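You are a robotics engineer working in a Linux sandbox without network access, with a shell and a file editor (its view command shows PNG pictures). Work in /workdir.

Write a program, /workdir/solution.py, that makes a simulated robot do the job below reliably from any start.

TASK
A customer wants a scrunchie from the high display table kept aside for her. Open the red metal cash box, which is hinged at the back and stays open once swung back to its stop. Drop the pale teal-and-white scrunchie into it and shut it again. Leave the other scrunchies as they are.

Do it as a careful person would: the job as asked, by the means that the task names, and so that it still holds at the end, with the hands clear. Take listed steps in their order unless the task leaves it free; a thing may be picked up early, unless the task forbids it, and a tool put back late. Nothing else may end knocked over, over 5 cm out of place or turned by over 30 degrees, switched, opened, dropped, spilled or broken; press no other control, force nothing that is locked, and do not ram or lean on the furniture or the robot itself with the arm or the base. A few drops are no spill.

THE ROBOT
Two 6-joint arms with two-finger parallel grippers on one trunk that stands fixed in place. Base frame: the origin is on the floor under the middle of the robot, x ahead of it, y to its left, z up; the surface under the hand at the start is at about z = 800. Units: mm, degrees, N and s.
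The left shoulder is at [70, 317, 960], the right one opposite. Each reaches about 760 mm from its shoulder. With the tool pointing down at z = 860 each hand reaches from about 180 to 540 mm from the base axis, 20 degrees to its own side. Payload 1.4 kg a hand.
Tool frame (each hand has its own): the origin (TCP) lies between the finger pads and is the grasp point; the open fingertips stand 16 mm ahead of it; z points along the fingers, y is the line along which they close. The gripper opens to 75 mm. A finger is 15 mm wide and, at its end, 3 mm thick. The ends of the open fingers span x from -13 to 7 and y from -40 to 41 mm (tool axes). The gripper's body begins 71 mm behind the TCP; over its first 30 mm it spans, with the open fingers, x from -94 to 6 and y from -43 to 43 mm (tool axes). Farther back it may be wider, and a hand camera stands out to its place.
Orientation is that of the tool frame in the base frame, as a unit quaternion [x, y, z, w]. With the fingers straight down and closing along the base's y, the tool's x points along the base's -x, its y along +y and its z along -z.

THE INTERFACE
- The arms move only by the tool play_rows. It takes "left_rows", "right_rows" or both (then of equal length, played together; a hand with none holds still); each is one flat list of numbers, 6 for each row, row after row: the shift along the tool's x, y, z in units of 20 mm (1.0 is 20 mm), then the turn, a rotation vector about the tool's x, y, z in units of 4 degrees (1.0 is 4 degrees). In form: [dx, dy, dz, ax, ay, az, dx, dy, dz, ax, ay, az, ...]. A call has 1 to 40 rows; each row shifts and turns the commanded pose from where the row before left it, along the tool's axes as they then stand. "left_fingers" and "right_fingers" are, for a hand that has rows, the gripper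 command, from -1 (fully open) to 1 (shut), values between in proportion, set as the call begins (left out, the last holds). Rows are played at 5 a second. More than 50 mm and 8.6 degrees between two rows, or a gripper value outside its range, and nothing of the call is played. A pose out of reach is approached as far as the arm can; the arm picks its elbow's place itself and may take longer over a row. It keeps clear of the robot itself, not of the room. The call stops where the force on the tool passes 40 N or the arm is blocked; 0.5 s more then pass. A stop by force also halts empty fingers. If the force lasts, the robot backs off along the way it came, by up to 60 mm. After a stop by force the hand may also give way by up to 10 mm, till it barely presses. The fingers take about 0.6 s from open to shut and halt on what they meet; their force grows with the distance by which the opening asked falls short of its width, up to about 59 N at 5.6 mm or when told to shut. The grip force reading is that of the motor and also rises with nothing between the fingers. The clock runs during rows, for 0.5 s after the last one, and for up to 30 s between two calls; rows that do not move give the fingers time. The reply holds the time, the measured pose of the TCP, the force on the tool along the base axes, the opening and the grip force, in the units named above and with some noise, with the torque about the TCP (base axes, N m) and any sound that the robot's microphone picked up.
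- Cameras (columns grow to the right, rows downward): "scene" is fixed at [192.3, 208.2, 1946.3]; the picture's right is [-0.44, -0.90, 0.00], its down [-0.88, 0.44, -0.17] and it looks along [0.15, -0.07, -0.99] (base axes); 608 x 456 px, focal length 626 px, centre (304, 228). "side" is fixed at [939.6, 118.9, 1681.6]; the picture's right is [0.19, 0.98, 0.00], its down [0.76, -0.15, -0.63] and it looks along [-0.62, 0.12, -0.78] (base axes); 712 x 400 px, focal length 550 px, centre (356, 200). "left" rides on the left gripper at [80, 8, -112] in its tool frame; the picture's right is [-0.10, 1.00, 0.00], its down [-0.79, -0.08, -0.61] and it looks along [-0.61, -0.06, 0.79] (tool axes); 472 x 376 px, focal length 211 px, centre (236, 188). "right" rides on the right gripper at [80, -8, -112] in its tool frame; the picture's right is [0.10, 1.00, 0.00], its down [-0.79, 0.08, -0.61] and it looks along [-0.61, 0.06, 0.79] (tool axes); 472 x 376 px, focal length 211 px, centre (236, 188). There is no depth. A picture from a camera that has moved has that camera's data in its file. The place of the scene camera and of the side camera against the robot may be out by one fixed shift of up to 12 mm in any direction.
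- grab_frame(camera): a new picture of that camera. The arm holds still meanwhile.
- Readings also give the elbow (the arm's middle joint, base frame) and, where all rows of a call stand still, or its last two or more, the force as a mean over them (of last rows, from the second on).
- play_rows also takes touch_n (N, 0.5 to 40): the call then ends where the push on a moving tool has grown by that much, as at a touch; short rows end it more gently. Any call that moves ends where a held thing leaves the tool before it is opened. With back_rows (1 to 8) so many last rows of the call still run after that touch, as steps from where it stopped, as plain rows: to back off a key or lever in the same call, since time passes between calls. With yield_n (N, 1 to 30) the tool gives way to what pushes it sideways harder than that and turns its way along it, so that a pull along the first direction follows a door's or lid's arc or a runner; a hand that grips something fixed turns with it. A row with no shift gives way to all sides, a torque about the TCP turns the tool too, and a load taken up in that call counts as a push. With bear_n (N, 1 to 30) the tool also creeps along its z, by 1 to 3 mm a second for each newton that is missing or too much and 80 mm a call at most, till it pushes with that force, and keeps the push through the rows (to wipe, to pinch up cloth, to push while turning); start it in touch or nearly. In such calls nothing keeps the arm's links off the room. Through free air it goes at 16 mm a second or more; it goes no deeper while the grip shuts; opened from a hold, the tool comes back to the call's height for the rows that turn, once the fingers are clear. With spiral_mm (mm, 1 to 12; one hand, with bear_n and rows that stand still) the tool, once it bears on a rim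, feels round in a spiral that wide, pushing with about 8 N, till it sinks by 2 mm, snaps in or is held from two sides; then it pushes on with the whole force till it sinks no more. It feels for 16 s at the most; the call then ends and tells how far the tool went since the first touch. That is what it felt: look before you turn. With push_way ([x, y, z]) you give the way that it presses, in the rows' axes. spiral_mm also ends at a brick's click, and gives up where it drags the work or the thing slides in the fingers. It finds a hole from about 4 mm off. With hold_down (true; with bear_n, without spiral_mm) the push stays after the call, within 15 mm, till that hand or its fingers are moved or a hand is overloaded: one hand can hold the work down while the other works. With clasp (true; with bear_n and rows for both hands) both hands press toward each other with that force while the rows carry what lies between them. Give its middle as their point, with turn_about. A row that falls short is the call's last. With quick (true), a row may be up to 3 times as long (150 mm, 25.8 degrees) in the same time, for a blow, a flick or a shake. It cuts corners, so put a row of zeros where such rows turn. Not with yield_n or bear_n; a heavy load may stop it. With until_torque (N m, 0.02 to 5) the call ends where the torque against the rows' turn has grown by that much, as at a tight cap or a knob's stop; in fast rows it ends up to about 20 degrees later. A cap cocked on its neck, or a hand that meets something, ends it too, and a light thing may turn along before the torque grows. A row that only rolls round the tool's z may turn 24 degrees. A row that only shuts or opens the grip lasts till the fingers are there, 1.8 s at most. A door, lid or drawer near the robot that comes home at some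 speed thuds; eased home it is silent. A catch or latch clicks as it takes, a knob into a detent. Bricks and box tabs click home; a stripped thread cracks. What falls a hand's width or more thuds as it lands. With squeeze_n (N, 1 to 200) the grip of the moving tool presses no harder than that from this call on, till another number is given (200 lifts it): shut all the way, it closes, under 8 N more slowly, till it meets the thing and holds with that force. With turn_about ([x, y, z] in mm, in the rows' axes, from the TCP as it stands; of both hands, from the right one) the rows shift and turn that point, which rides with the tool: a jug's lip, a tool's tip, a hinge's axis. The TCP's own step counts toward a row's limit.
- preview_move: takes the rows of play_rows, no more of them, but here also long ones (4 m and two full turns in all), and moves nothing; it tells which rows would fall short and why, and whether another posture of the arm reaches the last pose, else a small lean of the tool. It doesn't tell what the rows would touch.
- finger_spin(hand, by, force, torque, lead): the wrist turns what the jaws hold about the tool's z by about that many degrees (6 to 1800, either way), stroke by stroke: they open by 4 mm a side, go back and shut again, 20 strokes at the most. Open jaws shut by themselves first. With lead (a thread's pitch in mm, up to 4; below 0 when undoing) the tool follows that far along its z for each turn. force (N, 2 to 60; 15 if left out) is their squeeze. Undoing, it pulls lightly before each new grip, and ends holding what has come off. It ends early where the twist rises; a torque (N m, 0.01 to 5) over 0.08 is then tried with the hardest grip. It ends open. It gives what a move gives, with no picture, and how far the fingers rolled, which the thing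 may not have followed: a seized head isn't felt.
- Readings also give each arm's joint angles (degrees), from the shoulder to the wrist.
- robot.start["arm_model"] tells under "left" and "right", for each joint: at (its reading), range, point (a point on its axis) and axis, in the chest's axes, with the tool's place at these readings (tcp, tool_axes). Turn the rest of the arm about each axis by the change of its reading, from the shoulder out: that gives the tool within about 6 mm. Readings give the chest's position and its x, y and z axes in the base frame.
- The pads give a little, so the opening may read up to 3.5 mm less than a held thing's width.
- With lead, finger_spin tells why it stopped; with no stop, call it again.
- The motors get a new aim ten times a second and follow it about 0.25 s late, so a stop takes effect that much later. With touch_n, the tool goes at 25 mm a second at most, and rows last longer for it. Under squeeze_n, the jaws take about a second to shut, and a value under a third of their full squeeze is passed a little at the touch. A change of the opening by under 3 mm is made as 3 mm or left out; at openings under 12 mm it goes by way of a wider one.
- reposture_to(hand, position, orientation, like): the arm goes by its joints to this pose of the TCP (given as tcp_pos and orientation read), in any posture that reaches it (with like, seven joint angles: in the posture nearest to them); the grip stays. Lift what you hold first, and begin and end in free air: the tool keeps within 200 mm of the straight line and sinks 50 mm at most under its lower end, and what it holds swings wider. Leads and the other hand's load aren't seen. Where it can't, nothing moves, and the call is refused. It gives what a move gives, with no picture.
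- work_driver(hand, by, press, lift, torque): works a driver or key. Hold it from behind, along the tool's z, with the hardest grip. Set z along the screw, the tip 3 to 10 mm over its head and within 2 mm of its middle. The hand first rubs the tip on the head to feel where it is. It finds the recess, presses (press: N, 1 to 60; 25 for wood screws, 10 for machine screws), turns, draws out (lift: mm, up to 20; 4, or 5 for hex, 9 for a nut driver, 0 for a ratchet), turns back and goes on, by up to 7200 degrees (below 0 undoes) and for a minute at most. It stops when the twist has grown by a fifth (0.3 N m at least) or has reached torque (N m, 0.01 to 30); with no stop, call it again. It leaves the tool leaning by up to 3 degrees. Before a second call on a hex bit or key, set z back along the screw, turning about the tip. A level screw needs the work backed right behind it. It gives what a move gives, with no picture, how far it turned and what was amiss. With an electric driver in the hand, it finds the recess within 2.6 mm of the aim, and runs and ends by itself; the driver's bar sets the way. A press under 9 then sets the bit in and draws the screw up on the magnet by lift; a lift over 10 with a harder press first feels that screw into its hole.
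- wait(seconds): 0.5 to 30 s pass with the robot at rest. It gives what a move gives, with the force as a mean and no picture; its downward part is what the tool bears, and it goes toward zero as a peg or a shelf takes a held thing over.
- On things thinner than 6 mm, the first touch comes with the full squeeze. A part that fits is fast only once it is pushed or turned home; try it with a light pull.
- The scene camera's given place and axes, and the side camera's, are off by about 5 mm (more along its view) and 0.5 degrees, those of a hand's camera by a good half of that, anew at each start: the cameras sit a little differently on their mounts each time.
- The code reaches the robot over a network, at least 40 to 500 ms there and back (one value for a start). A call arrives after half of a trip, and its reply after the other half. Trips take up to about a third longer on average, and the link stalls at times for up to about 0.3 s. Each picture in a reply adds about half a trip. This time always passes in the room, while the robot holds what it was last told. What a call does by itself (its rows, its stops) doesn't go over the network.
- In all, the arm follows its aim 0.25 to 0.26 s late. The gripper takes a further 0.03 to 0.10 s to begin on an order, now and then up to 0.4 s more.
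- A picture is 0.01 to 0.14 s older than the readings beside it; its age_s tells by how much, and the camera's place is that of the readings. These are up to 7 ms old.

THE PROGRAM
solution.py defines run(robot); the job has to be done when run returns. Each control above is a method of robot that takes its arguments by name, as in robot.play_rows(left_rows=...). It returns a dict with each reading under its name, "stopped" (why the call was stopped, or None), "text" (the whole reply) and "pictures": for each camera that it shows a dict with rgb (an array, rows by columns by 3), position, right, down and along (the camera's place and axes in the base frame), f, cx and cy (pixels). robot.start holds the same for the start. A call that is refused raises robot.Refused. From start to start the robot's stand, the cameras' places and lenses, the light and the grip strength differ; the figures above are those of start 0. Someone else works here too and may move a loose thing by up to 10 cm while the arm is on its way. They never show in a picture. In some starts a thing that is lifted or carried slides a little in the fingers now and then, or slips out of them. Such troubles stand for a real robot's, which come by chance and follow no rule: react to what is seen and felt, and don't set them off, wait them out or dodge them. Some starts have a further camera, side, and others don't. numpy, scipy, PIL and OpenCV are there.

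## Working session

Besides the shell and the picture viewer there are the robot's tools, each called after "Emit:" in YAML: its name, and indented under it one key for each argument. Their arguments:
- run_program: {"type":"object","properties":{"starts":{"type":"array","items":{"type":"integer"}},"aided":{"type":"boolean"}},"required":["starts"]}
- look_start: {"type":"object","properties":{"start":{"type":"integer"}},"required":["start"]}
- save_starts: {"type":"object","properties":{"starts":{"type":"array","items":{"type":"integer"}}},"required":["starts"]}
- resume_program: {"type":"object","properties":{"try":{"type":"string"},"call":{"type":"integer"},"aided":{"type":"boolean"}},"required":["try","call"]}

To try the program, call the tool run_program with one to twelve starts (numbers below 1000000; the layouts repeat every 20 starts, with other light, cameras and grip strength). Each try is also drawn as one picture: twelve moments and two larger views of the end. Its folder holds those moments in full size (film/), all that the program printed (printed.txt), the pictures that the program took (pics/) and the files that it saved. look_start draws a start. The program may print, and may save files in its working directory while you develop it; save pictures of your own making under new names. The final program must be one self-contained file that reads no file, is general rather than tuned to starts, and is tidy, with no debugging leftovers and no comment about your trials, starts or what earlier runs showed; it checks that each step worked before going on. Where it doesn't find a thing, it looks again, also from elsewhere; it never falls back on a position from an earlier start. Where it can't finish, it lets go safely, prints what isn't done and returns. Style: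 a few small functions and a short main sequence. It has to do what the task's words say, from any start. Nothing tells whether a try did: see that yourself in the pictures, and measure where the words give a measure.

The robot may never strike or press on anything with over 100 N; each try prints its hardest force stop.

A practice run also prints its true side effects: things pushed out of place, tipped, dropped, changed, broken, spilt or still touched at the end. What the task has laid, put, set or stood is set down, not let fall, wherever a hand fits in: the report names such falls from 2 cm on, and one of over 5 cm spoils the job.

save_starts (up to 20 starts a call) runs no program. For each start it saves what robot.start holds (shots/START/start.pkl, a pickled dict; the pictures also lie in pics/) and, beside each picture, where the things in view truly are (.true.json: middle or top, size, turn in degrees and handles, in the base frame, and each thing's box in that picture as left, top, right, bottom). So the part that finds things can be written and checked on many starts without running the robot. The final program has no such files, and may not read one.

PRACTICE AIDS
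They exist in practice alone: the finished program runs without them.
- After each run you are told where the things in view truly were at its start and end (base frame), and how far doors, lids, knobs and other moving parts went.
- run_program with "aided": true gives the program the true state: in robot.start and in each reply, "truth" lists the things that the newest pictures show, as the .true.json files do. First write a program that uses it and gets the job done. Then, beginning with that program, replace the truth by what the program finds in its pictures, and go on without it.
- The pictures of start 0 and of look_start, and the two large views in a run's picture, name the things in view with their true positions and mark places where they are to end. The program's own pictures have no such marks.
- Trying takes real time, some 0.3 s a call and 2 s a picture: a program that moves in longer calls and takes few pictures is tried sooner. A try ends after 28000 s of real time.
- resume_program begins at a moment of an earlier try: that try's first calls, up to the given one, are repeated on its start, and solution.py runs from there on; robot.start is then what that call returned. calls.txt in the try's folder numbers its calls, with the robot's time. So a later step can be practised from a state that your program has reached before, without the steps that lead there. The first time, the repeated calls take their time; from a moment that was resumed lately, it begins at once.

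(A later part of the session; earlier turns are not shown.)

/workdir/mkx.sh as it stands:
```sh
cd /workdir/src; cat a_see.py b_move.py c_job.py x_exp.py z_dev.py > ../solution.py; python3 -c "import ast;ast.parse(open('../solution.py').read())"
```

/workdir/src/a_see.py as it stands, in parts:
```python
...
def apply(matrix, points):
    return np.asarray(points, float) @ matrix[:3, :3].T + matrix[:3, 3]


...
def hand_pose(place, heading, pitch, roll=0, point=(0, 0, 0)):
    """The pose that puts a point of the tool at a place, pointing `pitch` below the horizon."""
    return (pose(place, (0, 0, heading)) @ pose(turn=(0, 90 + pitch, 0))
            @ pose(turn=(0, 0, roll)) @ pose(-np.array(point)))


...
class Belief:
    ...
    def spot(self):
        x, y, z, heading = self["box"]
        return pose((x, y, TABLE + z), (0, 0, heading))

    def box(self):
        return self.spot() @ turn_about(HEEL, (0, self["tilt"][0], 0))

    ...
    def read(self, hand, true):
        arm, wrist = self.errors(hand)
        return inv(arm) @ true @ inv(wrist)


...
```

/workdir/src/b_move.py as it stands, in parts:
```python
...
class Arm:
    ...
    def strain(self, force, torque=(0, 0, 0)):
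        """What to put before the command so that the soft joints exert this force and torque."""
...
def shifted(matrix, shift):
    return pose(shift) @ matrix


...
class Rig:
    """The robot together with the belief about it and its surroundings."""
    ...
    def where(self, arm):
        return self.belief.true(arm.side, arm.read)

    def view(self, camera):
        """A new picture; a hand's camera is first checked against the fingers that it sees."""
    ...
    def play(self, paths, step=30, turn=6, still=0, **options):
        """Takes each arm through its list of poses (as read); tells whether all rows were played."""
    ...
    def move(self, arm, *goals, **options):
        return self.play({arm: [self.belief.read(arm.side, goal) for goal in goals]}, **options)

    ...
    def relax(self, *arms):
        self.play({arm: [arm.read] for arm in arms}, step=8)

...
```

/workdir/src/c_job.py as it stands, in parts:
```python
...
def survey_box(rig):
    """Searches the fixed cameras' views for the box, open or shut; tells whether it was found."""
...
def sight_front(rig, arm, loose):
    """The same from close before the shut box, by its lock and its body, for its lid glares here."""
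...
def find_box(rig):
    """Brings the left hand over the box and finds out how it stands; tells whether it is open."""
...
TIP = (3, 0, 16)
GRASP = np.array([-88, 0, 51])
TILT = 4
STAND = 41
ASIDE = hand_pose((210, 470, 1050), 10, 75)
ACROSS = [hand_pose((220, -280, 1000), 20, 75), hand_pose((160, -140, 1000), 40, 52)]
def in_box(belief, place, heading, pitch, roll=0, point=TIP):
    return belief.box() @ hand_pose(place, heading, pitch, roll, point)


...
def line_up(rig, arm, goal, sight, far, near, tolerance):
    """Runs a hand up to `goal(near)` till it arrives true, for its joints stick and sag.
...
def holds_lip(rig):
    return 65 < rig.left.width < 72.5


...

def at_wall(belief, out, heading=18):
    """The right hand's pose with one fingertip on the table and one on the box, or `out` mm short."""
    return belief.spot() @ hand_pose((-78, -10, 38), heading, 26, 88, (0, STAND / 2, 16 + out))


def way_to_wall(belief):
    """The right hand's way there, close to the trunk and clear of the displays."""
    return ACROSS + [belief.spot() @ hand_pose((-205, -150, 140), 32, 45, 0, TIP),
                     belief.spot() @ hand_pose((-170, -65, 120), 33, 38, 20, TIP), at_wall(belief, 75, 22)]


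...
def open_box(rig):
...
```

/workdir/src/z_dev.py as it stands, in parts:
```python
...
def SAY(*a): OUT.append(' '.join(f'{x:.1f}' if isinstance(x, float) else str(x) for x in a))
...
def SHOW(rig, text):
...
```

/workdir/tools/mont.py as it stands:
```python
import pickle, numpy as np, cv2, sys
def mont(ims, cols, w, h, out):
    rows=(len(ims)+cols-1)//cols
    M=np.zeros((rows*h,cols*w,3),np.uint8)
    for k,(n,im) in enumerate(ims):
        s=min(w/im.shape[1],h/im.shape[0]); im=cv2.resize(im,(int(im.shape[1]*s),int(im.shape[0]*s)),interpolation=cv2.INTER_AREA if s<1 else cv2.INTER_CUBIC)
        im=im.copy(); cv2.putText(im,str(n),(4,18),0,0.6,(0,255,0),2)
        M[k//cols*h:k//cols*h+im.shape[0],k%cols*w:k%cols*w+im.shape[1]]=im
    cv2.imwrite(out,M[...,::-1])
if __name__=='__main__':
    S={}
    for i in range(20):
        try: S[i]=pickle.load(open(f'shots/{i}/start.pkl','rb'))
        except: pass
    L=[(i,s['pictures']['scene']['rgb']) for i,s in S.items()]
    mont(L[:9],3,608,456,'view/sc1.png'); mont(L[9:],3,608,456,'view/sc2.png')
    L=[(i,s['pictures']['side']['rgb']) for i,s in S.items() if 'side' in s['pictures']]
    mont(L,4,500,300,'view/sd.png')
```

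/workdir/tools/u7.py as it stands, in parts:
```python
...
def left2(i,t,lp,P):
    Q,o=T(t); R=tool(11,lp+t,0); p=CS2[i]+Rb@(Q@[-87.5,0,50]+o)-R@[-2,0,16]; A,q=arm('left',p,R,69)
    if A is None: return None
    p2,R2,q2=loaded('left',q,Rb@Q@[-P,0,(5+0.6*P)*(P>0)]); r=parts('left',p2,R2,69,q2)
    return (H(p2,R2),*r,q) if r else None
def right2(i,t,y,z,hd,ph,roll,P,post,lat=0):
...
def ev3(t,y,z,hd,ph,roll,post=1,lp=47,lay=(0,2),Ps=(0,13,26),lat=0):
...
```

```bash
cd /workdir && cat > src/x_exp.py <<'E'


def pry(rig):
    left, right, axes = rig.left, rig.right, rig.belief.box()[:3, :3]
    calm, start = {left: left.aim, right: right.read}, left.read
    for pull in (14, 0):
        lift = 6
        for way in (1, -1, 1, -1):
            for k in range(16):
                moved = (left.read - start)[:3, 3] @ axes
                if way > 0 and moved[2] > 11 or way < 0 and moved[2] < 0: break
                lift += 1.2 * way
                loads = {left: (-pull, 0, lift), right: (pull - 2, 0.1 * pull, -7 if pull else -1)}
                anchors = {left: shifted(start, axes @ (moved * (1 if pull else 0, 0, 1))), right: calm[right]}
                done = rig.play({arm: [arm.strain(axes @ loads[arm]) @ anchors[arm]] for arm in calm}, step=10, turn=2, still=3)
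                SHOW(rig, f'pull {pull} {lift:.1f}')
                if not done or not holds_lip(rig): return


def run(robot):
    rig = Rig(robot)
    rig.belief["box"], rig.belief["scrunchie"] = (400, 150, 0, 0), (400, 300, 930)
    survey_box(rig)
    rig.view("right")
    rig.move(rig.left, ASIDE)
    SAY('open', open_box(rig))
    SHOW(rig, 'end')
E
sed -i 's/hand_pose((-78, -10, 38), heading/hand_pose((-78, -3, 38), heading/' src/c_job.py; sh mkx.sh
```

```text
(no output)
```

Emit:
run_program:
  starts: [1]
  aided: true

```text
start 1: the program ran to its end; ended at 86 s after 44 calls; force stops 0; side effects: float box was pushed out of place; picture: runs/040_start1/film.png
truly, at the start (base frame, mm): scrunchie middle [497.0, 473.0, 971.0], turned -10.0 degrees; cash box middle [457.0, 243.0, 826.0], turned -79.0 degrees; shoe riser middle [515.0, -407.0, 828.0], turned 100.0 degrees; sneaker middle [516.0, -412.0, 904.0], turned 94.0 degrees; zip pouch middle [503.0, -165.0, 857.0], turned 100.0 degrees; sneaker middle [656.0, -400.0, 848.0], turned 92.0 degrees; scrunchie middle [458.0, 502.0, 943.0], turned -110.0 degrees; scrunchie middle [489.0, 601.0, 943.0], turned -160.0 degrees; sweater on a hanger middle [156.0, 942.0, 941.0], turned 86.0 degrees; sweater on a hanger middle [111.0, 945.0, 941.0], turned 86.0 degrees; quilted handbag middle [484.0, 25.0, 880.0], turned 100.0 degrees; sweater on a hanger middle [65.0, 949.0, 941.0], turned 86.0 degrees; visor middle [689.0, -121.0, 836.0], turned 96.0 degrees; woven shoulder bag middle [436.0, 11.0, 1072.0], turned 100.0 degrees; pedestal tray middle [521.0, 534.0, 873.0], turned 100.0 degrees; scrunchie middle [526.0, 563.0, 971.0], turned -60.0 degrees
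truly, at the end (base frame, mm): scrunchie middle [497.0, 473.0, 971.0], turned -10.0 degrees; cash box middle [392.0, 238.0, 827.0], turned -80.0 degrees; cash box lid middle [389.0, 237.0, 876.0], turned to -0.0 degrees (shut 0.0, open 105.0); woven shoulder bag middle [436.0, 11.0, 1072.0], turned 100.0 degrees; quilted handbag middle [484.0, 25.0, 880.0], turned 100.0 degrees; scrunchie middle [458.0, 502.0, 943.0], turned -110.0 degrees; scrunchie middle [558.0, 469.0, 943.0], turned 100.0 degrees; trucker cap middle [485.0, 47.0, 1292.0], turned 110.0 degrees; zip pouch middle [503.0, -165.0, 857.0], turned 100.0 degrees; sneaker middle [516.0, -412.0, 904.0], turned 94.0 degrees; shoe riser middle [515.0, -407.0, 828.0], turned 100.0 degrees; pedestal tray middle [521.0, 534.0, 873.0], turned 100.0 degrees; scrunchie middle [526.0, 563.0, 971.0], turned -60.0 degrees; scrunchie middle [489.0, 601.0, 943.0], turned -160.0 degrees; scrunchie middle [585.0, 565.0, 943.0], turned 150.0 degrees
truly, parts that move: cash box lid turns from 0 (shut) to 105 (open) degrees: -0 at the start, -0 to 0.1 on the way, -0 at the end
```

```bash
cd /workdir && grep -v '  fit' runs/040_start1/out.txt | sed -n '8,200p' | sed -E 's/ w69.8 M\[[^]]*\] h[-0-9]+p[0-9]+//; s/ w[0-9.]+ M\[[^]]*\] h[-0-9]+p[0-9]+//; s/ lid .*//; s/ +/ /g' | cut -c1-150 | head -70
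```

```text
stem2 l [-92.2 0. 48.2] F[-1.3 -0.1 -5.3] r [-79.7 -0.9 25.3] F[-3.4 -2.7 2.9] box [-5.2 0.9 4.7] 0.0 3
stem3 l [-92.4 0.1 47.8] F[-1.2 0.7 -4.2] r [-74.7 -5.8 23.4] F[-6. -0.9 4.6] box [-6.2 1.1 4.6] 0.0 3
pull 14 7.2 l [-98.8 0.1 46.4] F[12.2 -2.6 -4.6] r [-72.2 -8. 22.3] F[-11.4 -1.6 5.9] box [-8.4 0.5 4.4] 0.0 3
pull 14 8.4 l [-100.5 -0.1 48.3] F[15.8 -2. -5.7] r [-72.1 -8.1 22.3] F[-12.5 -3.3 6.3] box [-10.4 0.8 5.3] 0.0 4
pull 14 9.6 l [-100.8 -0.2 49.3] F[15.5 -1.2 -7.7] r [-72.3 -7.9 22.2] F[-11.7 -0.3 6.7] box [-10.4 0.8 5.3] 0.0 4
pull 14 10.8 l [-100.8 -0.6 50.8] F[15.4 -0.6 -8.3] r [-72.3 -7.9 22.2] F[-11.7 -0.6 6.7] box [-11.4 1. 6.2] 0.0 5
pull 14 12.0 l [-100.6 -0.2 52.1] F[ 13.1 -1.8 -10.8] r [-72.3 -7.9 22.2] F[-11.8 -0.9 6.4] box [-11.5 1. 7.2] 0.0 5
pull 14 13.2 l [-100. -0.4 54.3] F[ 13.5 -1. -10.9] r [-72.3 -7.9 22.2] F[-11.6 -0.8 6.9] box [-11.6 1. 8.2] 0.0 6
 ! 31 left hand OOR: row 1 (row 1: the arm would meet the other arm; short by 4.0 mm and 1.0 degrees)
pull 14 14.4 l [-99.7 -0.6 55.2] F[ 13.3 -0.8 -10.7] r [-72.3 -7.9 22.2] F[-12.1 -1.8 6. ] box [-11.6 1. 8.2] 0.0 6
pull back l [-116.1 1.8 50.3] F[10.6 -0.6 -8.6] r [-89.1 -32.6 22.3] F[ 0.9 3.7 -1.5] box [-26.2 3.8 5.3] 0.0 5
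 ! 40 left hand OOR: row 9 (row 9: joint 4 at its end (1 is at the shoulder); short by 21.0 mm and 0.0 deg
open False
end l [-82.8 -0.1 194.9] F[-2.6 1.6 -2.5] w75.0 box [-64.9 6.4 -1.1] -1.0 0
```

```bash
cd /workdir/tools && cat > u11.py <<'E'
from u7 import *
def who(t,y,z,hd,ph,roll,lp,P,i=2):
    l,r=left2(i,t,lp,P),right2(i,t,y,z,hd,ph,roll,P,1,.1); A,B=r[1][r[2]<-100],l[1][l[2]<-60]
    D=np.linalg.norm(A[:,None,:3]-B[None,:,:3],axis=2)-A[:,None,3]-B[None,:,3]; a,b=np.unravel_index(D.argmin(),D.shape)
    return round(D.min()),((A[a,:3]-r[0][:3,3])@r[0][:3,:3]).round().tolist(),((B[b,:3]-l[0][:3,3])@l[0][:3,:3]).round().tolist()
for P in (0,13,22): print(P,*who(5,-5,24,17,26,88,54,P))
for t,y,hd,ph,roll,lp in((5,-5,17,26,88,54),(5,0,22,26,88,54),(5,0,28,26,88,54),(5,0,28,23,88,54),(8,0,22,26,88,54),(8,0,28,26,88,54),(8,0,22,23,88,54),(11,0,22,26,88,54),(11,0,18,26,88,54),(8,0,22,26,88,60)):
    print((t,y,hd,ph,roll,lp),ev3(t,y,25,hd,ph,roll,1,lp,Ps=(0,11,22),lat=.1))
E
python3 u11.py | cut -c1-220
```

```text
0 36 [58.0, -0.0, -122.0] [86.0, 8.0, -120.0]
13 19 [-25.0, 67.0, -190.0] [5.0, -62.0, -68.0]
22 18 [-25.0, 67.0, -190.0] [5.0, -63.0, -68.0]
(5, -5, 17, 26, 88, 54) {'guard': 6, 'cplat': 15, 'lim': 12, 'pole': 80, 'bag': 74, 'table': 10, 'hands': 2, 'w': 42, 'wind': 122, 'windL': 62, 'ang': 20}
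(5, 0, 22, 26, 88, 54) {'guard': 15, 'cplat': 14, 'lim': 16, 'pole': 71, 'bag': 73, 'table': 10, 'hands': 1, 'w': 42, 'wind': 129, 'windL': 62, 'ang': 22}
(5, 0, 28, 26, 88, 54) {'guard': 28, 'cplat': 16, 'lim': 20, 'pole': 55, 'bag': 71, 'table': 10, 'hands': 1, 'w': 42, 'wind': 135, 'windL': 62, 'ang': 24}
(5, 0, 28, 23, 88, 54) {'guard': 34, 'cplat': 13, 'lim': 21, 'pole': 57, 'bag': 74, 'table': 7, 'hands': 3, 'w': 41, 'wind': 139, 'windL': 62, 'ang': 25}
(8, 0, 22, 26, 88, 54) {'guard': 25, 'cplat': 17, 'lim': 16, 'pole': 71, 'bag': 65, 'table': 10, 'hands': 2, 'w': 50, 'wind': 139, 'windL': 61, 'ang': 24}
(8, 0, 28, 26, 88, 54) {'guard': 34, 'cplat': 18, 'lim': 20, 'pole': 54, 'bag': 63, 'table': 10, 'hands': 3, 'w': 50, 'wind': 145, 'windL': 61, 'ang': 25}
(8, 0, 22, 23, 88, 54) {'guard': 33, 'cplat': 13, 'lim': 17, 'pole': 73, 'bag': 68, 'table': 7, 'hands': 3, 'w': 49, 'wind': 144, 'windL': 61, 'ang': 25}
(11, 0, 22, 26, 88, 54) {'guard': 40, 'cplat': 20, 'lim': 16, 'pole': 70, 'bag': 57, 'table': 10, 'hands': 2, 'w': 59, 'wind': 151, 'windL': 62, 'ang': 26}
(11, 0, 18, 26, 88, 54) {'guard': 36, 'cplat': 20, 'lim': 13, 'pole': 81, 'bag': 59, 'table': 11, 'hands': 3, 'w': 59, 'wind': 146, 'windL': 62, 'ang': 24}
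(8, 0, 22, 26, 88, 60) {'guard': 32, 'cplat': 17, 'lim': 16, 'pole': 71, 'bag': 65, 'table': 10, 'hands': 2, 'w': 50, 'wind': 139, 'windL': 80, 'ang': 24}
```

```bash
cd /workdir && python3 - <<'E'
s=open('src/c_job.py').read()
s=s.replace("TILT = 4\nSTAND = 41\n","TILT = 9\nSTAND = 56\n")
s=s.replace("def at_wall(belief, out, heading=18):","def at_wall(belief, out, heading=24):")
s=s.replace("hand_pose((-78, -3, 38), heading, 26, 88,","hand_pose((-74, 2, 51), heading, 25, 88,")
s=s.replace("at_wall(belief, 75, 22)]","at_wall(belief, 75, 26)]")
open('src/c_job.py','w').write(s)
E
cat > src/x_exp.py <<'E'


def pry(rig):
    left, right, axes = rig.left, rig.right, rig.belief.box()[:3, :3]
    calm, start = {left: left.aim, right: right.read}, left.read
    for pull, lift in ((10, 9), (16, 14), (20, 19), (23, 22), (26, 24), (28, 26)):
        moved = (left.read - start)[:3, 3] @ axes
        push = min(pull - 4, 21)
        loads = {left: (-pull, 0, lift), right: (push, 0.1 * push, -2 - 0.3 * push)}
        anchors = {left: shifted(start, axes @ (moved * (1, 0, 1))), right: calm[right]}
        done = rig.play({arm: [arm.strain(axes @ loads[arm]) @ anchors[arm]] for arm in calm}, step=10, turn=2, still=1)
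        SHOW(rig, f'pull {pull} {lift:.1f} {norm((right.aim - right.read)[:3, 3]):.0f}')
        if rig.clicked or not done or not holds_lip(rig) or left.read[2, 3] - start[2, 3] > 22:
            break
    rig.play({left: [calm[left]], right: [calm[right]]}, step=10, still=1)
    SHOW(rig, f'pull end')


def run(robot):
    rig = Rig(robot)
    rig.belief["box"], rig.belief["scrunchie"] = (400, 150, 0, 0), (400, 300, 930)
    survey_box(rig)
    rig.view("right")
    rig.move(rig.left, ASIDE)
    SAY('open', open_box(rig))
    SHOW(rig, 'end')
E
sh mkx.sh; cat > tools/pl.sh <<'E'
for d in /workdir/runs/$1_*; do echo "== $d"; grep -v '  fit' $d/out.txt | sed -n "/^${2:-stem2}/,\$p" | sed -E 's/ +/ /g; s/\[ /[/g' | cut -c1-${4:-200} | head -${3:-30}; done
E
```

```text
(no output)
```

Emit:
run_program:
  starts: [1]
  aided: true

```text
start 1: the program ran to its end; ended at 77 s after 39 calls; force stops 0; side effects: none; picture: runs/041_start1/film.png
truly, at the start (base frame, mm): scrunchie middle [497.0, 473.0, 971.0], turned -10.0 degrees; cash box middle [457.0, 243.0, 826.0], turned -79.0 degrees; shoe riser middle [515.0, -407.0, 828.0], turned 100.0 degrees; sneaker middle [516.0, -412.0, 904.0], turned 94.0 degrees; zip pouch middle [503.0, -165.0, 857.0], turned 100.0 degrees; sneaker middle [656.0, -400.0, 848.0], turned 92.0 degrees; scrunchie middle [458.0, 502.0, 943.0], turned -110.0 degrees; scrunchie middle [489.0, 601.0, 943.0], turned -160.0 degrees; sweater on a hanger middle [156.0, 942.0, 941.0], turned 86.0 degrees; sweater on a hanger middle [111.0, 945.0, 941.0], turned 86.0 degrees; quilted handbag middle [484.0, 25.0, 880.0], turned 100.0 degrees; sweater on a hanger middle [65.0, 949.0, 941.0], turned 86.0 degrees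; visor middle [689.0, -121.0, 836.0], turned 96.0 degrees; woven shoulder bag middle [436.0, 11.0, 1072.0], turned 100.0 degrees; pedestal tray middle [521.0, 534.0, 873.0], turned 100.0 degrees; scrunchie middle [526.0, 563.0, 971.0], turned -60.0 degrees
truly, at the end (base frame, mm): scrunchie middle [497.0, 473.0, 971.0], turned -10.0 degrees; cash box middle [447.0, 247.0, 827.0], turned -79.0 degrees; cash box lid middle [445.0, 246.0, 876.0], turned to -0.0 degrees (shut 0.0, open 105.0); woven shoulder bag middle [436.0, 11.0, 1072.0], turned 100.0 degrees; quilted handbag middle [484.0, 25.0, 880.0], turned 100.0 degrees; scrunchie middle [458.0, 502.0, 943.0], turned -110.0 degrees; scrunchie middle [558.0, 469.0, 943.0], turned 100.0 degrees; trucker cap middle [485.0, 47.0, 1292.0], turned 110.0 degrees; zip pouch middle [503.0, -165.0, 857.0], turned 100.0 degrees; pedestal tray middle [521.0, 534.0, 873.0], turned 100.0 degrees; scrunchie middle [526.0, 563.0, 971.0], turned -60.0 degrees; sneaker middle [516.0, -412.0, 904.0], turned 94.0 degrees; shoe riser middle [515.0, -407.0, 828.0], turned 100.0 degrees; scrunchie middle [489.0, 601.0, 943.0], turned -160.0 degrees; scrunchie middle [585.0, 565.0, 943.0], turned 150.0 degrees; sunglasses middle [633.0, 490.0, 826.0], turned 82.0 degrees
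truly, parts that move: cash box lid turns from 0 (shut) to 105 (open) degrees: -0 at the start, -0 to 0.1 on the way, -0 at the end
```

```bash
cd /workdir && sh tools/pl.sh 041
```

```text
== /workdir/runs/041_start1
stem2 l [-92.2 0.2 48.3] F[-0.1 0.5 -6.6] w69.8 M[0 -1 1] h1p54 r [-81.7 4.6 30.9] F[-5.5 -3.9 4.2] w55.8 M[-1 1 -1] h23p16 box [-2.5 0.2 9.7] 0.0 7 lid 0.1
stem3 l [-92.4 0.3 48.2] F[-0.9 0.5 -5.3] w69.8 M[-1 1 0] h1p54 r [-77.3 2.3 30.2] F[-8.5 -4.1 6. ] w55.5 M[1 0 0] h23p15 box [-2.5 0.2 9.7] 0.0 7 lid 0.1
pull 10 9.0 42 l [-96.4 0.1 48.3] F[9.3 -1.9 -6.8] w69.8 M[2 1 0] h0p55 r [-77.2 2.3 30.5] F[-6.8 -1. 3.8] w55.5 M[0 0 1] h23p15 box [-3.6 0.4 10.6] 0.0 8 lid 0.1
pull 16 14.0 65 l [-97.3 0.4 56.2] F[15.3 0.1 -7.7] w69.8 M[0 2 -1] h0p54 r [-76.5 1.6 30.2] F[-11.6 0.1 4.4] w55.2 M[1 -3 1] h22p15 box [-6.2 0.7 14.2] 0.0 11 lid 0.1
pull 20 19.0 81 l [-96.3 -0. 64.4] F[17.8 -0.4 -12.4] w69.8 M[0 3 -1] h-0p54 r [-75.5 1.3 29.9] F[-16.3 -3.2 4.5] w55.2 M[1 -5 2] h22p15 box [-6.8 0.7 18.2] 0.0 14 lid 0.1
pull 23 22.0 93 l [-96.5 -0.8 74.9] F[19.2 -0.1 -13.2] w69.8 M[-1 2 -1] h-0p54 r [-74.8 0.7 29.6] F[-17. -0.2 6.6] w55.2 M[0 -5 0] h22p15 box [-6.5 -0.6 27.3] 1.0 14 lid 0.1
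pull end l [-95.5 2.9 53. ] F[-1. 1.6 -1.5] w69.8 M[-5 -1 0] h1p55 r [-79.9 4.3 32.3] F[-2.4 -1.7 -0.2] w55.8 M[0 -2 0] h23p15 box [-6.2 4.8 12.2] 1.0 9 lid 0.0
pull back l [-95.7 2.9 52.8] F[-0.6 1.9 -1.3] w69.8 M[-2 0 1] h1p55 r [-113. -11.9 34.1] F[3.5 4. -1.7] w56.1 M[0 1 0] h23p16 box [-6.2 4.8 12.2] 1.0 9 lid 0.1
open False
end l [-69. -3.3 197.6] F[-3.5 1.9 -3.5] w75.0 box [-9.2 5.8 -0.1] 0.0 0 lid -0.0
```

```bash
cd /workdir && grep -hE '^(stem|pull)' runs/024_start1/out.txt runs/024_start1/printed.txt 2>/dev/null | sed -E 's/ +/ /g; s/\[ /[/g' | head -12 | cut -c1-170; grep -n -B1 -A32 'def stem_box\|def free_catch' runs/024_start1/solution.py | grep -n 'hand_pose\|in_box' | cut -c1-200; for r in 020_start12 021_start2 024_start5 024_start6; do echo $r; grep -hE '^(pull)' runs/$r/out.txt | sed -E 's/ +/ /g; s/\[ /[/g' | tail -4 | cut -c1-170; done
```

```text
stem l [-93.1 -1.8 49.4] F[-6.2 -0.1 2.2] w69.8 r [-84.8 -89.5 9.1] F[-7.2 -6.3 2.6] w0.0 box [0.2 1. 1. ] 0.0 0 lid 0.0
pull 0 0.0 l [-92.5 -0.9 49.4] F[2.2 -0.3 -4.8] w69.8 r [-83.6 -87.3 8.9] F[-8.5 -6.9 4. ] w0.0 box [1.5 2.8 1. ] 0.0 0 lid 0.0
pull 1 0.2 l [-92.8 -0.8 49.6] F[6. -0.3 -10.3] w69.8 r [-83.1 -85.6 8.7] F[-9.5 -6.7 4.3] w0.0 box [1.6 3.8 1. ] 0.0 0 lid 0.0
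pull 2 1.6 l [-95. 1.9 51.1] F[9.1 -1.2 -12. ] w69.8 r [-83.5 -80.9 9.2] F[-10.9 -7.1 5.6] w0.0 box [-0.7 8.2 1. ] 1.0 0 lid 0.1
pull 3 2.7 l [-97.6 5.8 53.7] F[9.4 1.1 -15.6] w69.8 r [-84.5 -75.1 10.4] F[-11.9 -8.5 7.7] w0.0 box [-2.9 13.6 2. ] 2.0 1 lid 0.1
pull 4 3.1 l [-100. 9.4 56.9] F[11.5 4.1 -17.5] w69.8 r [-84.8 -70.4 12.1] F[-15.3 -7.8 9. ] w0.0 box [-6. 20.2 4. ] 4.0 2 lid 0.1
pull 5 3.5 l [-100.5 11.9 60.4] F[13.9 5. -19.5] w69.8 r [-83.2 -68. 14.1] F[-16.9 -8.7 9.4] w0.0 box [-7. 26.4 7. ] 5.0 3 lid 0.1
pull 6 4.3 l [-101.1 14.1 64.9] F[13.5 8.7 -20.8] w69.8 r [-81.9 -64.6 16.1] F[-17.6 -8.6 11.2] w0.0 box [-8.2 31.6 10. ] 7.0 4 lid 0.1
pull 7 4.3 l [-101.7 16. 69.3] F[16.9 8.2 -21.7] w69.8 r [-80.2 -62.5 18.8] F[-20. -9.7 12.5] w0.0 box [-9.4 36.9 13. ] 9.0 5 lid 0.1
pull 8 4.8 l [-101.8 17.6 74.3] F[17.6 10.5 -22.3] w69.8 r [-78.9 -59.6 21.8] F[-22. -10.9 13.5] w0.0 box [-11.6 42.3 16. ] 11.0 7 lid 0.1
pull 9 5.2 l [-102.4 18.9 79.7] F[18.4 12.7 -24. ] w69.8 r [-77.6 -57. 24.9] F[-24.9 -12.1 15.3] w0.0 box [-13. 46.6 19. ] 12.0 8 lid 0.1
8:584-    rig.move(right, in_box(rig.belief, (-78, -88, 8), 31, 30), step=4, still=2)
020_start12
pull 5 3.8 l [-104.5 17.1 62. ] F[13.4 2.4 -16.9] w69.7 r [-87.1 -18.6 21.9] F[-13.5 -6.6 9.5] w0.0 box [-9.1 24.4 7. ] 6.0 3 lid 0.1
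pull 6 4.2 l [-107. 21.4 66.2] F[15.6 2. -18.6] w69.7 r [-89.5 -13.3 23. ] F[-16.5 -7.9 10.5] w0.0 box [-13. 30.3 10. ] 7.0 4 lid 0.1
pull 7 4.0 l [-109.5 25.2 70.3] F[15.2 3.3 -19.5] w69.7 r [-91.4 -9. 23.4] F[-18.1 -7.4 11.4] w0.0 box [-15.9 36.1 12. ] 8.0 5 lid 0.1
pull 8 21.5 l [-107.4 25.8 91.9] F[6. 7.1 -6.6] w69.9 r [-90.6 -10.8 15.1] F[-15.4 -4.9 9.3] w0.0 box [-18.4 38.6 12. ] 8.0 5 lid 7.5
021_start2
pull 3 2.8 l [-95.3 3.9 55.1] F[8.6 0.2 -15.2] w69.7 r [-84.7 -64.1 5.7] F[-10.3 -4.1 7.8] w0.0 box [-3.5 8.8 3. ] 1.0 2 lid 0.1
pull 4 2.6 l [-96.7 7.6 57.8] F[9.3 1.9 -15.9] w69.7 r [-83.9 -59.5 6.5] F[-12.2 -4.6 8.2] w0.0 box [-4.4 15. 4. ] 3.0 3 lid 0.1
pull 5 4.2 l [-96.3 10.2 62.1] F[11.9 1.9 -18. ] w69.7 r [-82.5 -55.5 8.6] F[-15. -4.6 9.7] w0.0 box [-4.5 20.1 7. ] 4.0 4 lid 0.2
pull 6 18.7 l [-94. 8.5 81.2] F[5.4 5.5 -6.7] w69.7 r [-79.8 -60.5 3.5] F[-14.1 -3.9 10.3] w0.0 box [-6.5 20.5 8. ] 5.0 5 lid 5.8
024_start5
pull 8 1.4 l [-100.8 13.3 67.4] F[5.6 4.8 -11.2] w69.7 r [-88.9 -65.3 8.5] F[-8.4 -4.8 5.5] w0.0 box [-11.3 36.8 10. ] 13.0 5 lid 0.1
pull 9 2.3 l [-102.7 14.3 69.7] F[7.5 5.2 -13.1] w69.7 r [-89.2 -63.7 9.1] F[-14.5 -6.1 7. ] w0.0 box [-13.7 40.3 12. ] 14.0 6 lid 0.1
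pull 10 4.2 l [-104.2 16.7 74.1] F[9.6 7.1 -14.4] w69.7 r [-88. -59.1 10. ] F[-15.3 -5.7 9.3] w0.0 box [-15.5 46.8 15. ] 16.0 7 lid 0.2
pull 11 16.7 l [-110.8 -3.1 90.7] F[0.1 3. -0.2] w0.0 r [-86.9 -58.7 9.8] F[-1.6 -0.3 1.3] w0.0 box [-16.4 46.9 7. ] 19.0 5 lid -0.0
024_start6
pull 2 2.5 l [-88.2 6.8 54.4] F[9.1 -0.1 -13.9] w69.6 r [-88. -76.6 3.2] F[-11.5 -2.5 7.2] w0.0 box [4.8 13.3 2. ] 4.0 1 lid 0.1
pull 3 3.5 l [-89.5 8.2 57.9] F[10.2 -0.1 -14.6] w69.8 r [-86.4 -73.9 3.8] F[-12.3 -3.1 7.3] w0.0 box [3.7 17.6 3. ] 5.0 2 lid 0.1
pull 4 7.2 l [-90.6 8.6 65.3] F[11.3 1.7 -12.8] w69.8 r [-83.9 -73.2 2.1] F[-15.3 -3.2 8.1] w0.0 box [3.3 20.8 1. ] 7.0 0 lid 4.5
pull 5 10.1 l [-88. 6.8 75.6] F[9.5 1.6 -8. ] w69.8 r [-78.7 -75.5 -0. ] F[-14.8 -4.4 8.2] w0.0 box [3.7 22.7 1. ] 9.0 0 lid 8.2
```

```bash
cd /workdir && ls runs/037_start1/pics | grep -E '(right|left).png' | tr '\n' ' '; cat tools/mm.py | head -12; grep -n grab runs/037_start1/calls.txt | tr '\n' ';' | cut -c1-900
```

```text
000_left.png 000_right.png 003_right.png 007_left.png 010_left.png 012_left.png 015_left.png 025_right.png 027_right.png 030_right.png 033_left.png 034_right.png 053_left.png 054_right.png 059_left.png 080_left.png 086_left.png 092_left.png 098_left.png import sys,cv2,numpy as np
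sys.path.insert(0,'/workdir/tools')
from mont import mont
out,cols,w,h=sys.argv[1],int(sys.argv[2]),int(sys.argv[3]),int(sys.argv[4])
ims=[]
for f in sys.argv[5:]:
    im=cv2.imread(f)[...,::-1]
    if f.endswith('.png') and '/pics/' in f: im=(255*(im/255.)**.7).astype(np.uint8)
    ims.append((f.split('/')[-1][:-4],im))
mont(ims,cols,w,h,out)
1:1 0.1 s grab_frame;2:2 2.8 s grab_frame;3:3 3.4 s grab_frame;6:6 8.9 s grab_frame;8:8 13.1 s grab_frame;10:10 16.2 s grab_frame;12:12 19.1 s grab_frame;20:20 37.3 s grab_frame;22:22 40.8 s grab_frame;24:24 44.6 s grab_frame;27:27 49.1 s grab_frame;28:28 49.6 s grab_frame;42:42 75.7 s grab_frame;43:43 76.2 s grab_frame;47:47 89.0 s grab_frame;66:66 109.1 s grab_frame;68:68 113.1 s grab_frame;69:69 115.3 s grab_frame;71:71 119.1 s grab_frame;73:73 124.0 s grab_frame;74:74 126.3 s grab_frame;76:76 129.7 s grab_frame;78:78 134.2 s grab_frame;79:79 136.6 s grab_frame;81:81 140.5 s grab_frame;83:83 145.5 s grab_frame;84:84 147.8 s grab_frame;
```

```bash
cd /workdir && P=runs/037_start1/pics; python3 - <<'E'
import cv2,numpy as np
P='runs/037_start1/pics/'
ims=[]
for f,(x0,y0) in (('034_right',(136,110)),('054_right',(136,110)),('033_left',(136,110)),('053_left',(136,110))):
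    im=cv2.imread(P+f+'.png'); im=(255*(im/255.)**.55).astype(np.uint8)[y0:y0+180,x0:x0+220]
    ims.append(cv2.resize(im,None,fx=3,fy=3,interpolation=cv2.INTER_CUBIC))
cv2.imwrite('view/w1.png',np.vstack([np.hstack(ims[:2]),np.hstack(ims[2:])]))
E
```

```text
(no output)
```

View /workdir/view/w1.png

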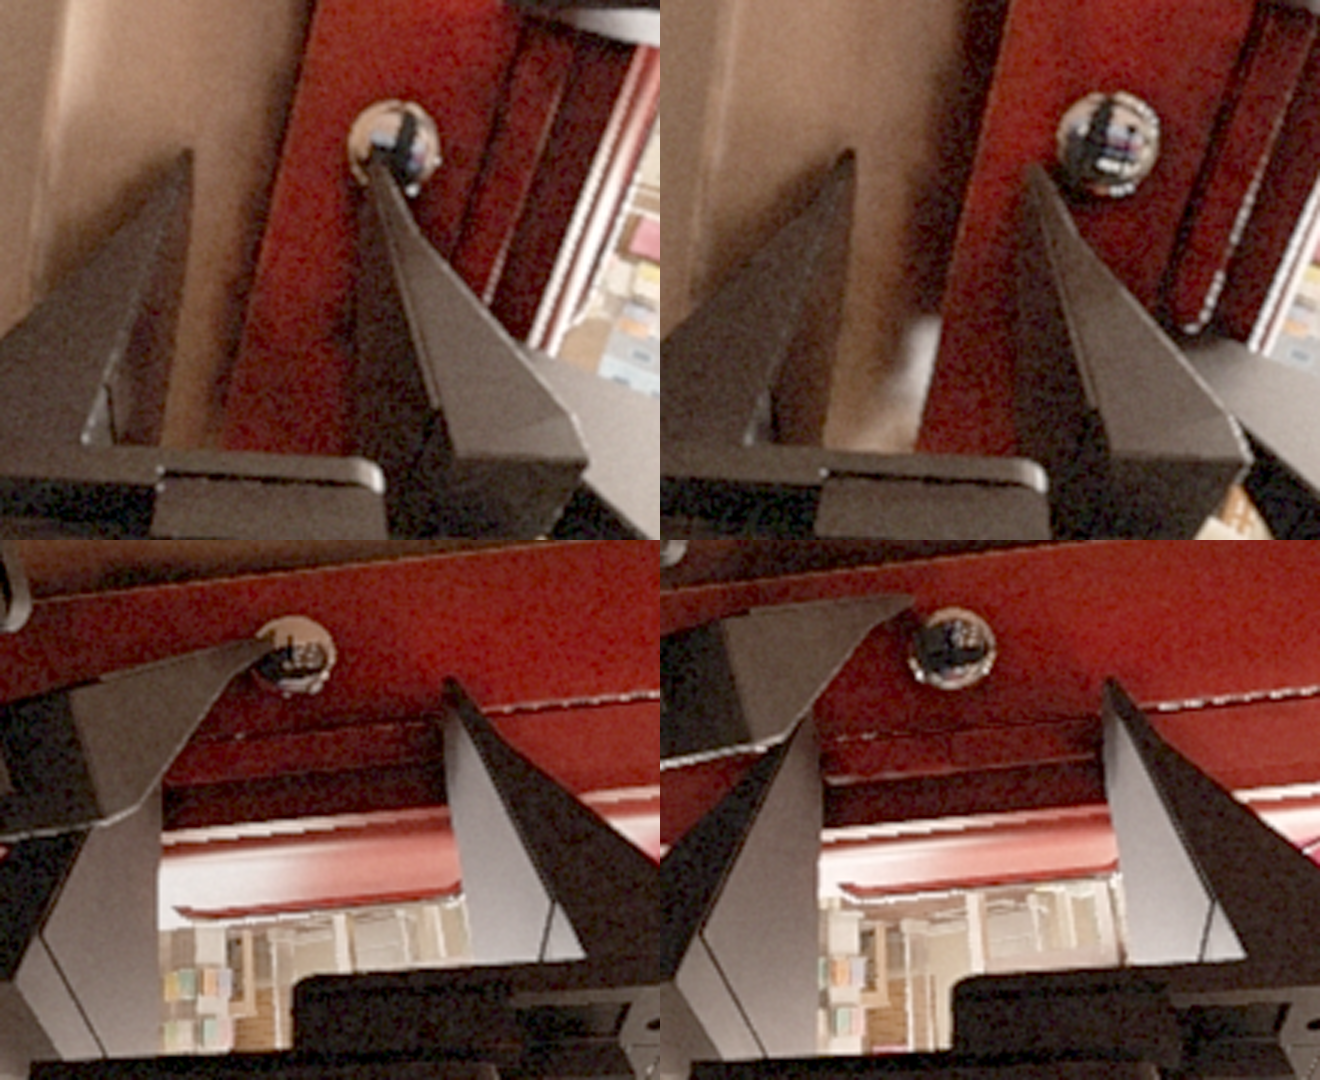

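```bash
cd /workdir && cat > src/x_exp.py <<'E'


def run(robot):
    rig = Rig(robot)
    rig.belief["box"], rig.belief["scrunchie"] = (400, 150, 0, 0), (400, 300, 930)
    survey_box(rig)
    rig.view("right")
    rig.move(rig.left, ASIDE)
    find_box(rig)
    left, arm = rig.left, rig.right; B = rig.belief.spot(); R = B[:3, :3]
    rig.move(left, in_box(rig.belief, (-20, 20, 130), 0, 88), left_fingers=1)
    rig.move(left, in_box(rig.belief, (-20, 20, 78), 0, 88), step=8, still=1)
    rig.play({left: [left.strain(R @ (-5, 0, -28)) @ left.aim]}, step=8, turn=2, still=1)
    rig.move(arm, *way_to_wall(rig.belief)[:-1], right_fingers=1)
    for y, z, hd, ph, roll in ((-50, 32, 31, 32, 0), (-50, 36, 24, 36, 88), (-10, 36, 24, 36, 88), (-10, 32, 24, 32, 0)):
        def goal(out): return B @ hand_pose((-80, y, z), hd, ph, roll, (2, 0, 16 + out))
        rig.move(arm, goal(70), still=1)
        sight_front(rig, arm, (0, 0, 0, 0))
        for way in ((0, 0, -1), (0, -1, 0), (0, 1, 0)):
            lead = line_up(rig, arm, goal, lambda: True, 40, 15, (4, 4, 3))
            rig.move(arm, shifted(goal(-1), lead), step=5, still=1)
            rig.play({arm: [arm.strain(R @ (14, 2, 1)) @ arm.aim]}, step=25, turn=5, still=1)
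            calm = arm.read
            before = apply(inv(B) @ rig.where(arm), TIP)
            for f in np.arange(0, 14, 1.0):
                ok = rig.play({arm: [arm.strain(R @ (np.multiply(way, f) + (15, 0, 0))) @ calm]}, step=8, turn=2, still=2)
                F = np.array(rig.reply.get('right_mean force', arm.force)) @ R
                now = apply(inv(B) @ rig.where(arm), TIP)
                SAY('   g', f, F, now - before)
                if not ok or (now - before) @ way > 12: break
            SAY('f', y, z, roll, way, f, F, before, now - before)
            rig.relax(arm)
            rig.move(arm, goal(40), step=10)
    rig.relax(left)
E
sh mkx.sh
```

```text
(no output)
```

Emit:
run_program:
  starts: [1]
  aided: true

```text
start 1: the program ran to its end; ended at 319 s after 188 calls; force stops 0; side effects: woven bag tipped; float box was pushed out of place; visor was pushed out of place; woven bag was pushed out of place; woven bag was dropped, not set down; picture: runs/042_start1/film.png
truly, at the start (base frame, mm): scrunchie middle [497.0, 473.0, 971.0], turned -10.0 degrees; cash box middle [457.0, 243.0, 826.0], turned -79.0 degrees; shoe riser middle [515.0, -407.0, 828.0], turned 100.0 degrees; sneaker middle [516.0, -412.0, 904.0], turned 94.0 degrees; zip pouch middle [503.0, -165.0, 857.0], turned 100.0 degrees; sneaker middle [656.0, -400.0, 848.0], turned 92.0 degrees; scrunchie middle [458.0, 502.0, 943.0], turned -110.0 degrees; scrunchie middle [489.0, 601.0, 943.0], turned -160.0 degrees; sweater on a hanger middle [156.0, 942.0, 941.0], turned 86.0 degrees; sweater on a hanger middle [111.0, 945.0, 941.0], turned 86.0 degrees; quilted handbag middle [484.0, 25.0, 880.0], turned 100.0 degrees; sweater on a hanger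 middle [65.0, 949.0, 941.0], turned 86.0 degrees; visor middle [689.0, -121.0, 836.0], turned 96.0 degrees; woven shoulder bag middle [436.0, 11.0, 1072.0], turned 100.0 degrees; pedestal tray middle [521.0, 534.0, 873.0], turned 100.0 degrees; scrunchie middle [526.0, 563.0, 971.0], turned -60.0 degrees
truly, at the end (base frame, mm): scrunchie middle [497.0, 473.0, 971.0], turned -10.0 degrees; cash box middle [510.0, 256.0, 827.0], turned -64.0 degrees; cash box lid middle [508.0, 255.0, 876.0], turned to -0.0 degrees (shut 0.0, open 105.0); scrunchie middle [558.0, 469.0, 943.0], turned 100.0 degrees; quilted handbag middle [499.0, 12.0, 880.0], turned 95.0 degrees; scrunchie middle [458.0, 502.0, 943.0], turned -110.0 degrees; pedestal tray middle [521.0, 534.0, 873.0], turned 100.0 degrees; scrunchie middle [526.0, 563.0, 971.0], turned -60.0 degrees; scrunchie middle [585.0, 565.0, 943.0], turned 150.0 degrees; sunglasses middle [633.0, 490.0, 826.0], turned 82.0 degrees; scrunchie middle [489.0, 601.0, 943.0], turned -160.0 degrees; trucker cap middle [485.0, 47.0, 1292.0], turned 110.0 degrees; zip pouch middle [503.0, -171.0, 857.0], turned 99.0 degrees; woven shoulder bag middle [747.0, 66.0, 824.0], turned 76.0 degrees
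truly, parts that move: cash box lid turns from 0 (shut) to 105 (open) degrees: -0 at the start, -0 to 0.1 on the way, -0 at the end
```

```bash
cd /workdir && grep -E '^f|  !' runs/042_start1/out.txt | sed -E 's/ +/ /g; s/\[ /[/g' | cut -c1-150; grep -E '^   g' runs/042_start1/out.txt | sed -E 's/ +/ /g; s/\[ /[/g' | head -14
```

```text
f -50 32 0 (0, 0, -1) 3.0 [-11.1 1.6 0.3] [-79.2 -46. 31.7] [0.8 -9.6 -12.2]
f -50 32 0 (0, -1, 0) 3.0 [-14.4 0.6 -0.2] [-79.3 -45.2 33.4] [1.2 -16. -11. ]
f -50 32 0 (0, 1, 0) 13.0 [-15.1 -12.4 -1.3] [-79.3 -44. 33.1] [-1.9 4.1 1.8]
f -50 36 88 (0, 0, -1) 4.0 [-10. 1.4 1.3] [-77.1 -47.7 37.4] [2. -18.2 -21.7]
 ! 71 stopped in row 3 (right hand): the arm was blocked (hand on something outside); the commanded pose i
f -50 36 88 (0, -1, 0) 4.0 [-12.7 4.1 -0.2] [-76.8 -47.8 37.2] [-5.3 -11.7 -15.3]
f -50 36 88 (0, 1, 0) 11.0 [-1. -1.4 -2.6] [-53.7 -58. 53.5] [32.7 13.2 59.7]
f -10 36 88 (0, 0, -1) 13.0 [-3.4 -2.7 8.5] [-14.6 -33.2 91.6] [38. -47.6 -10.9]
f -10 36 88 (0, -1, 0) 0.0 [-2.3 0.2 -2.3] [-13.8 -31.6 95.5] [47. -48.9 34.2]
 ! 125 heard: thud
f -10 36 88 (0, 1, 0) 12.0 [-2.8 -3.1 0.1] [-21.6 -32.1 83.6] [19.3 13.1 58.9]
 ! 159 stopped in row 4 (right hand): the arm was blocked (hand on something outside); the commanded pose i
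f -10 32 0 (0, 0, -1) 13.0 [-0.3 -0.5 8.5] [-23.3 -20.2 81.9] [43.7 -39.8 8.3]
f -10 32 0 (0, -1, 0) 0.0 [-1. -0.5 -0.2] [-31. -20.1 67.5] [56. -38.6 39.3]
f -10 32 0 (0, 1, 0) 12.0 [-0.4 -4.4 0.7] [-17.5 -23.3 77.2] [30.3 12.2 50.1]
 g 0.0 [-15.9 -1. -0.4] [0.3 0.6 0.4]
 g 1.0 [-15. -0.8 1.1] [0.2 -2.4 -2.7]
 g 2.0 [-13.4 0.6 0.4] [0.5 -5.1 -6.9]
 g 3.0 [-11.1 1.6 0.3] [0.8 -9.6 -12.2]
 g 0.0 [-15. -0.7 -0.1] [0.2 -1.4 -1. ]
 g 1.0 [-14.5 -0.3 0.3] [0.6 -2.9 -2.1]
 g 2.0 [-14.2 0.5 -0.6] [0.8 -8.8 -6.2]
 g 3.0 [-14.4 0.6 -0.2] [1.2 -16. -11. ]
 g 0.0 [-13.4 1.2 -0.5] [0.5 -1. -0.3]
 g 1.0 [-13.7 -0.3 -0.4] [0.1 -0.3 0.1]
 g 2.0 [-13.2 -1.4 -0.8] [-0.2 0. 0.2]
 g 3.0 [-13. -0.9 -0.8] [-0.2 0.5 0.3]
 g 4.0 [-12.4 -2. -0.4] [-0.5 0.7 0.4]
 g 5.0 [-13.9 -3.9 -0.9] [-0.4 1.1 0.7]
```

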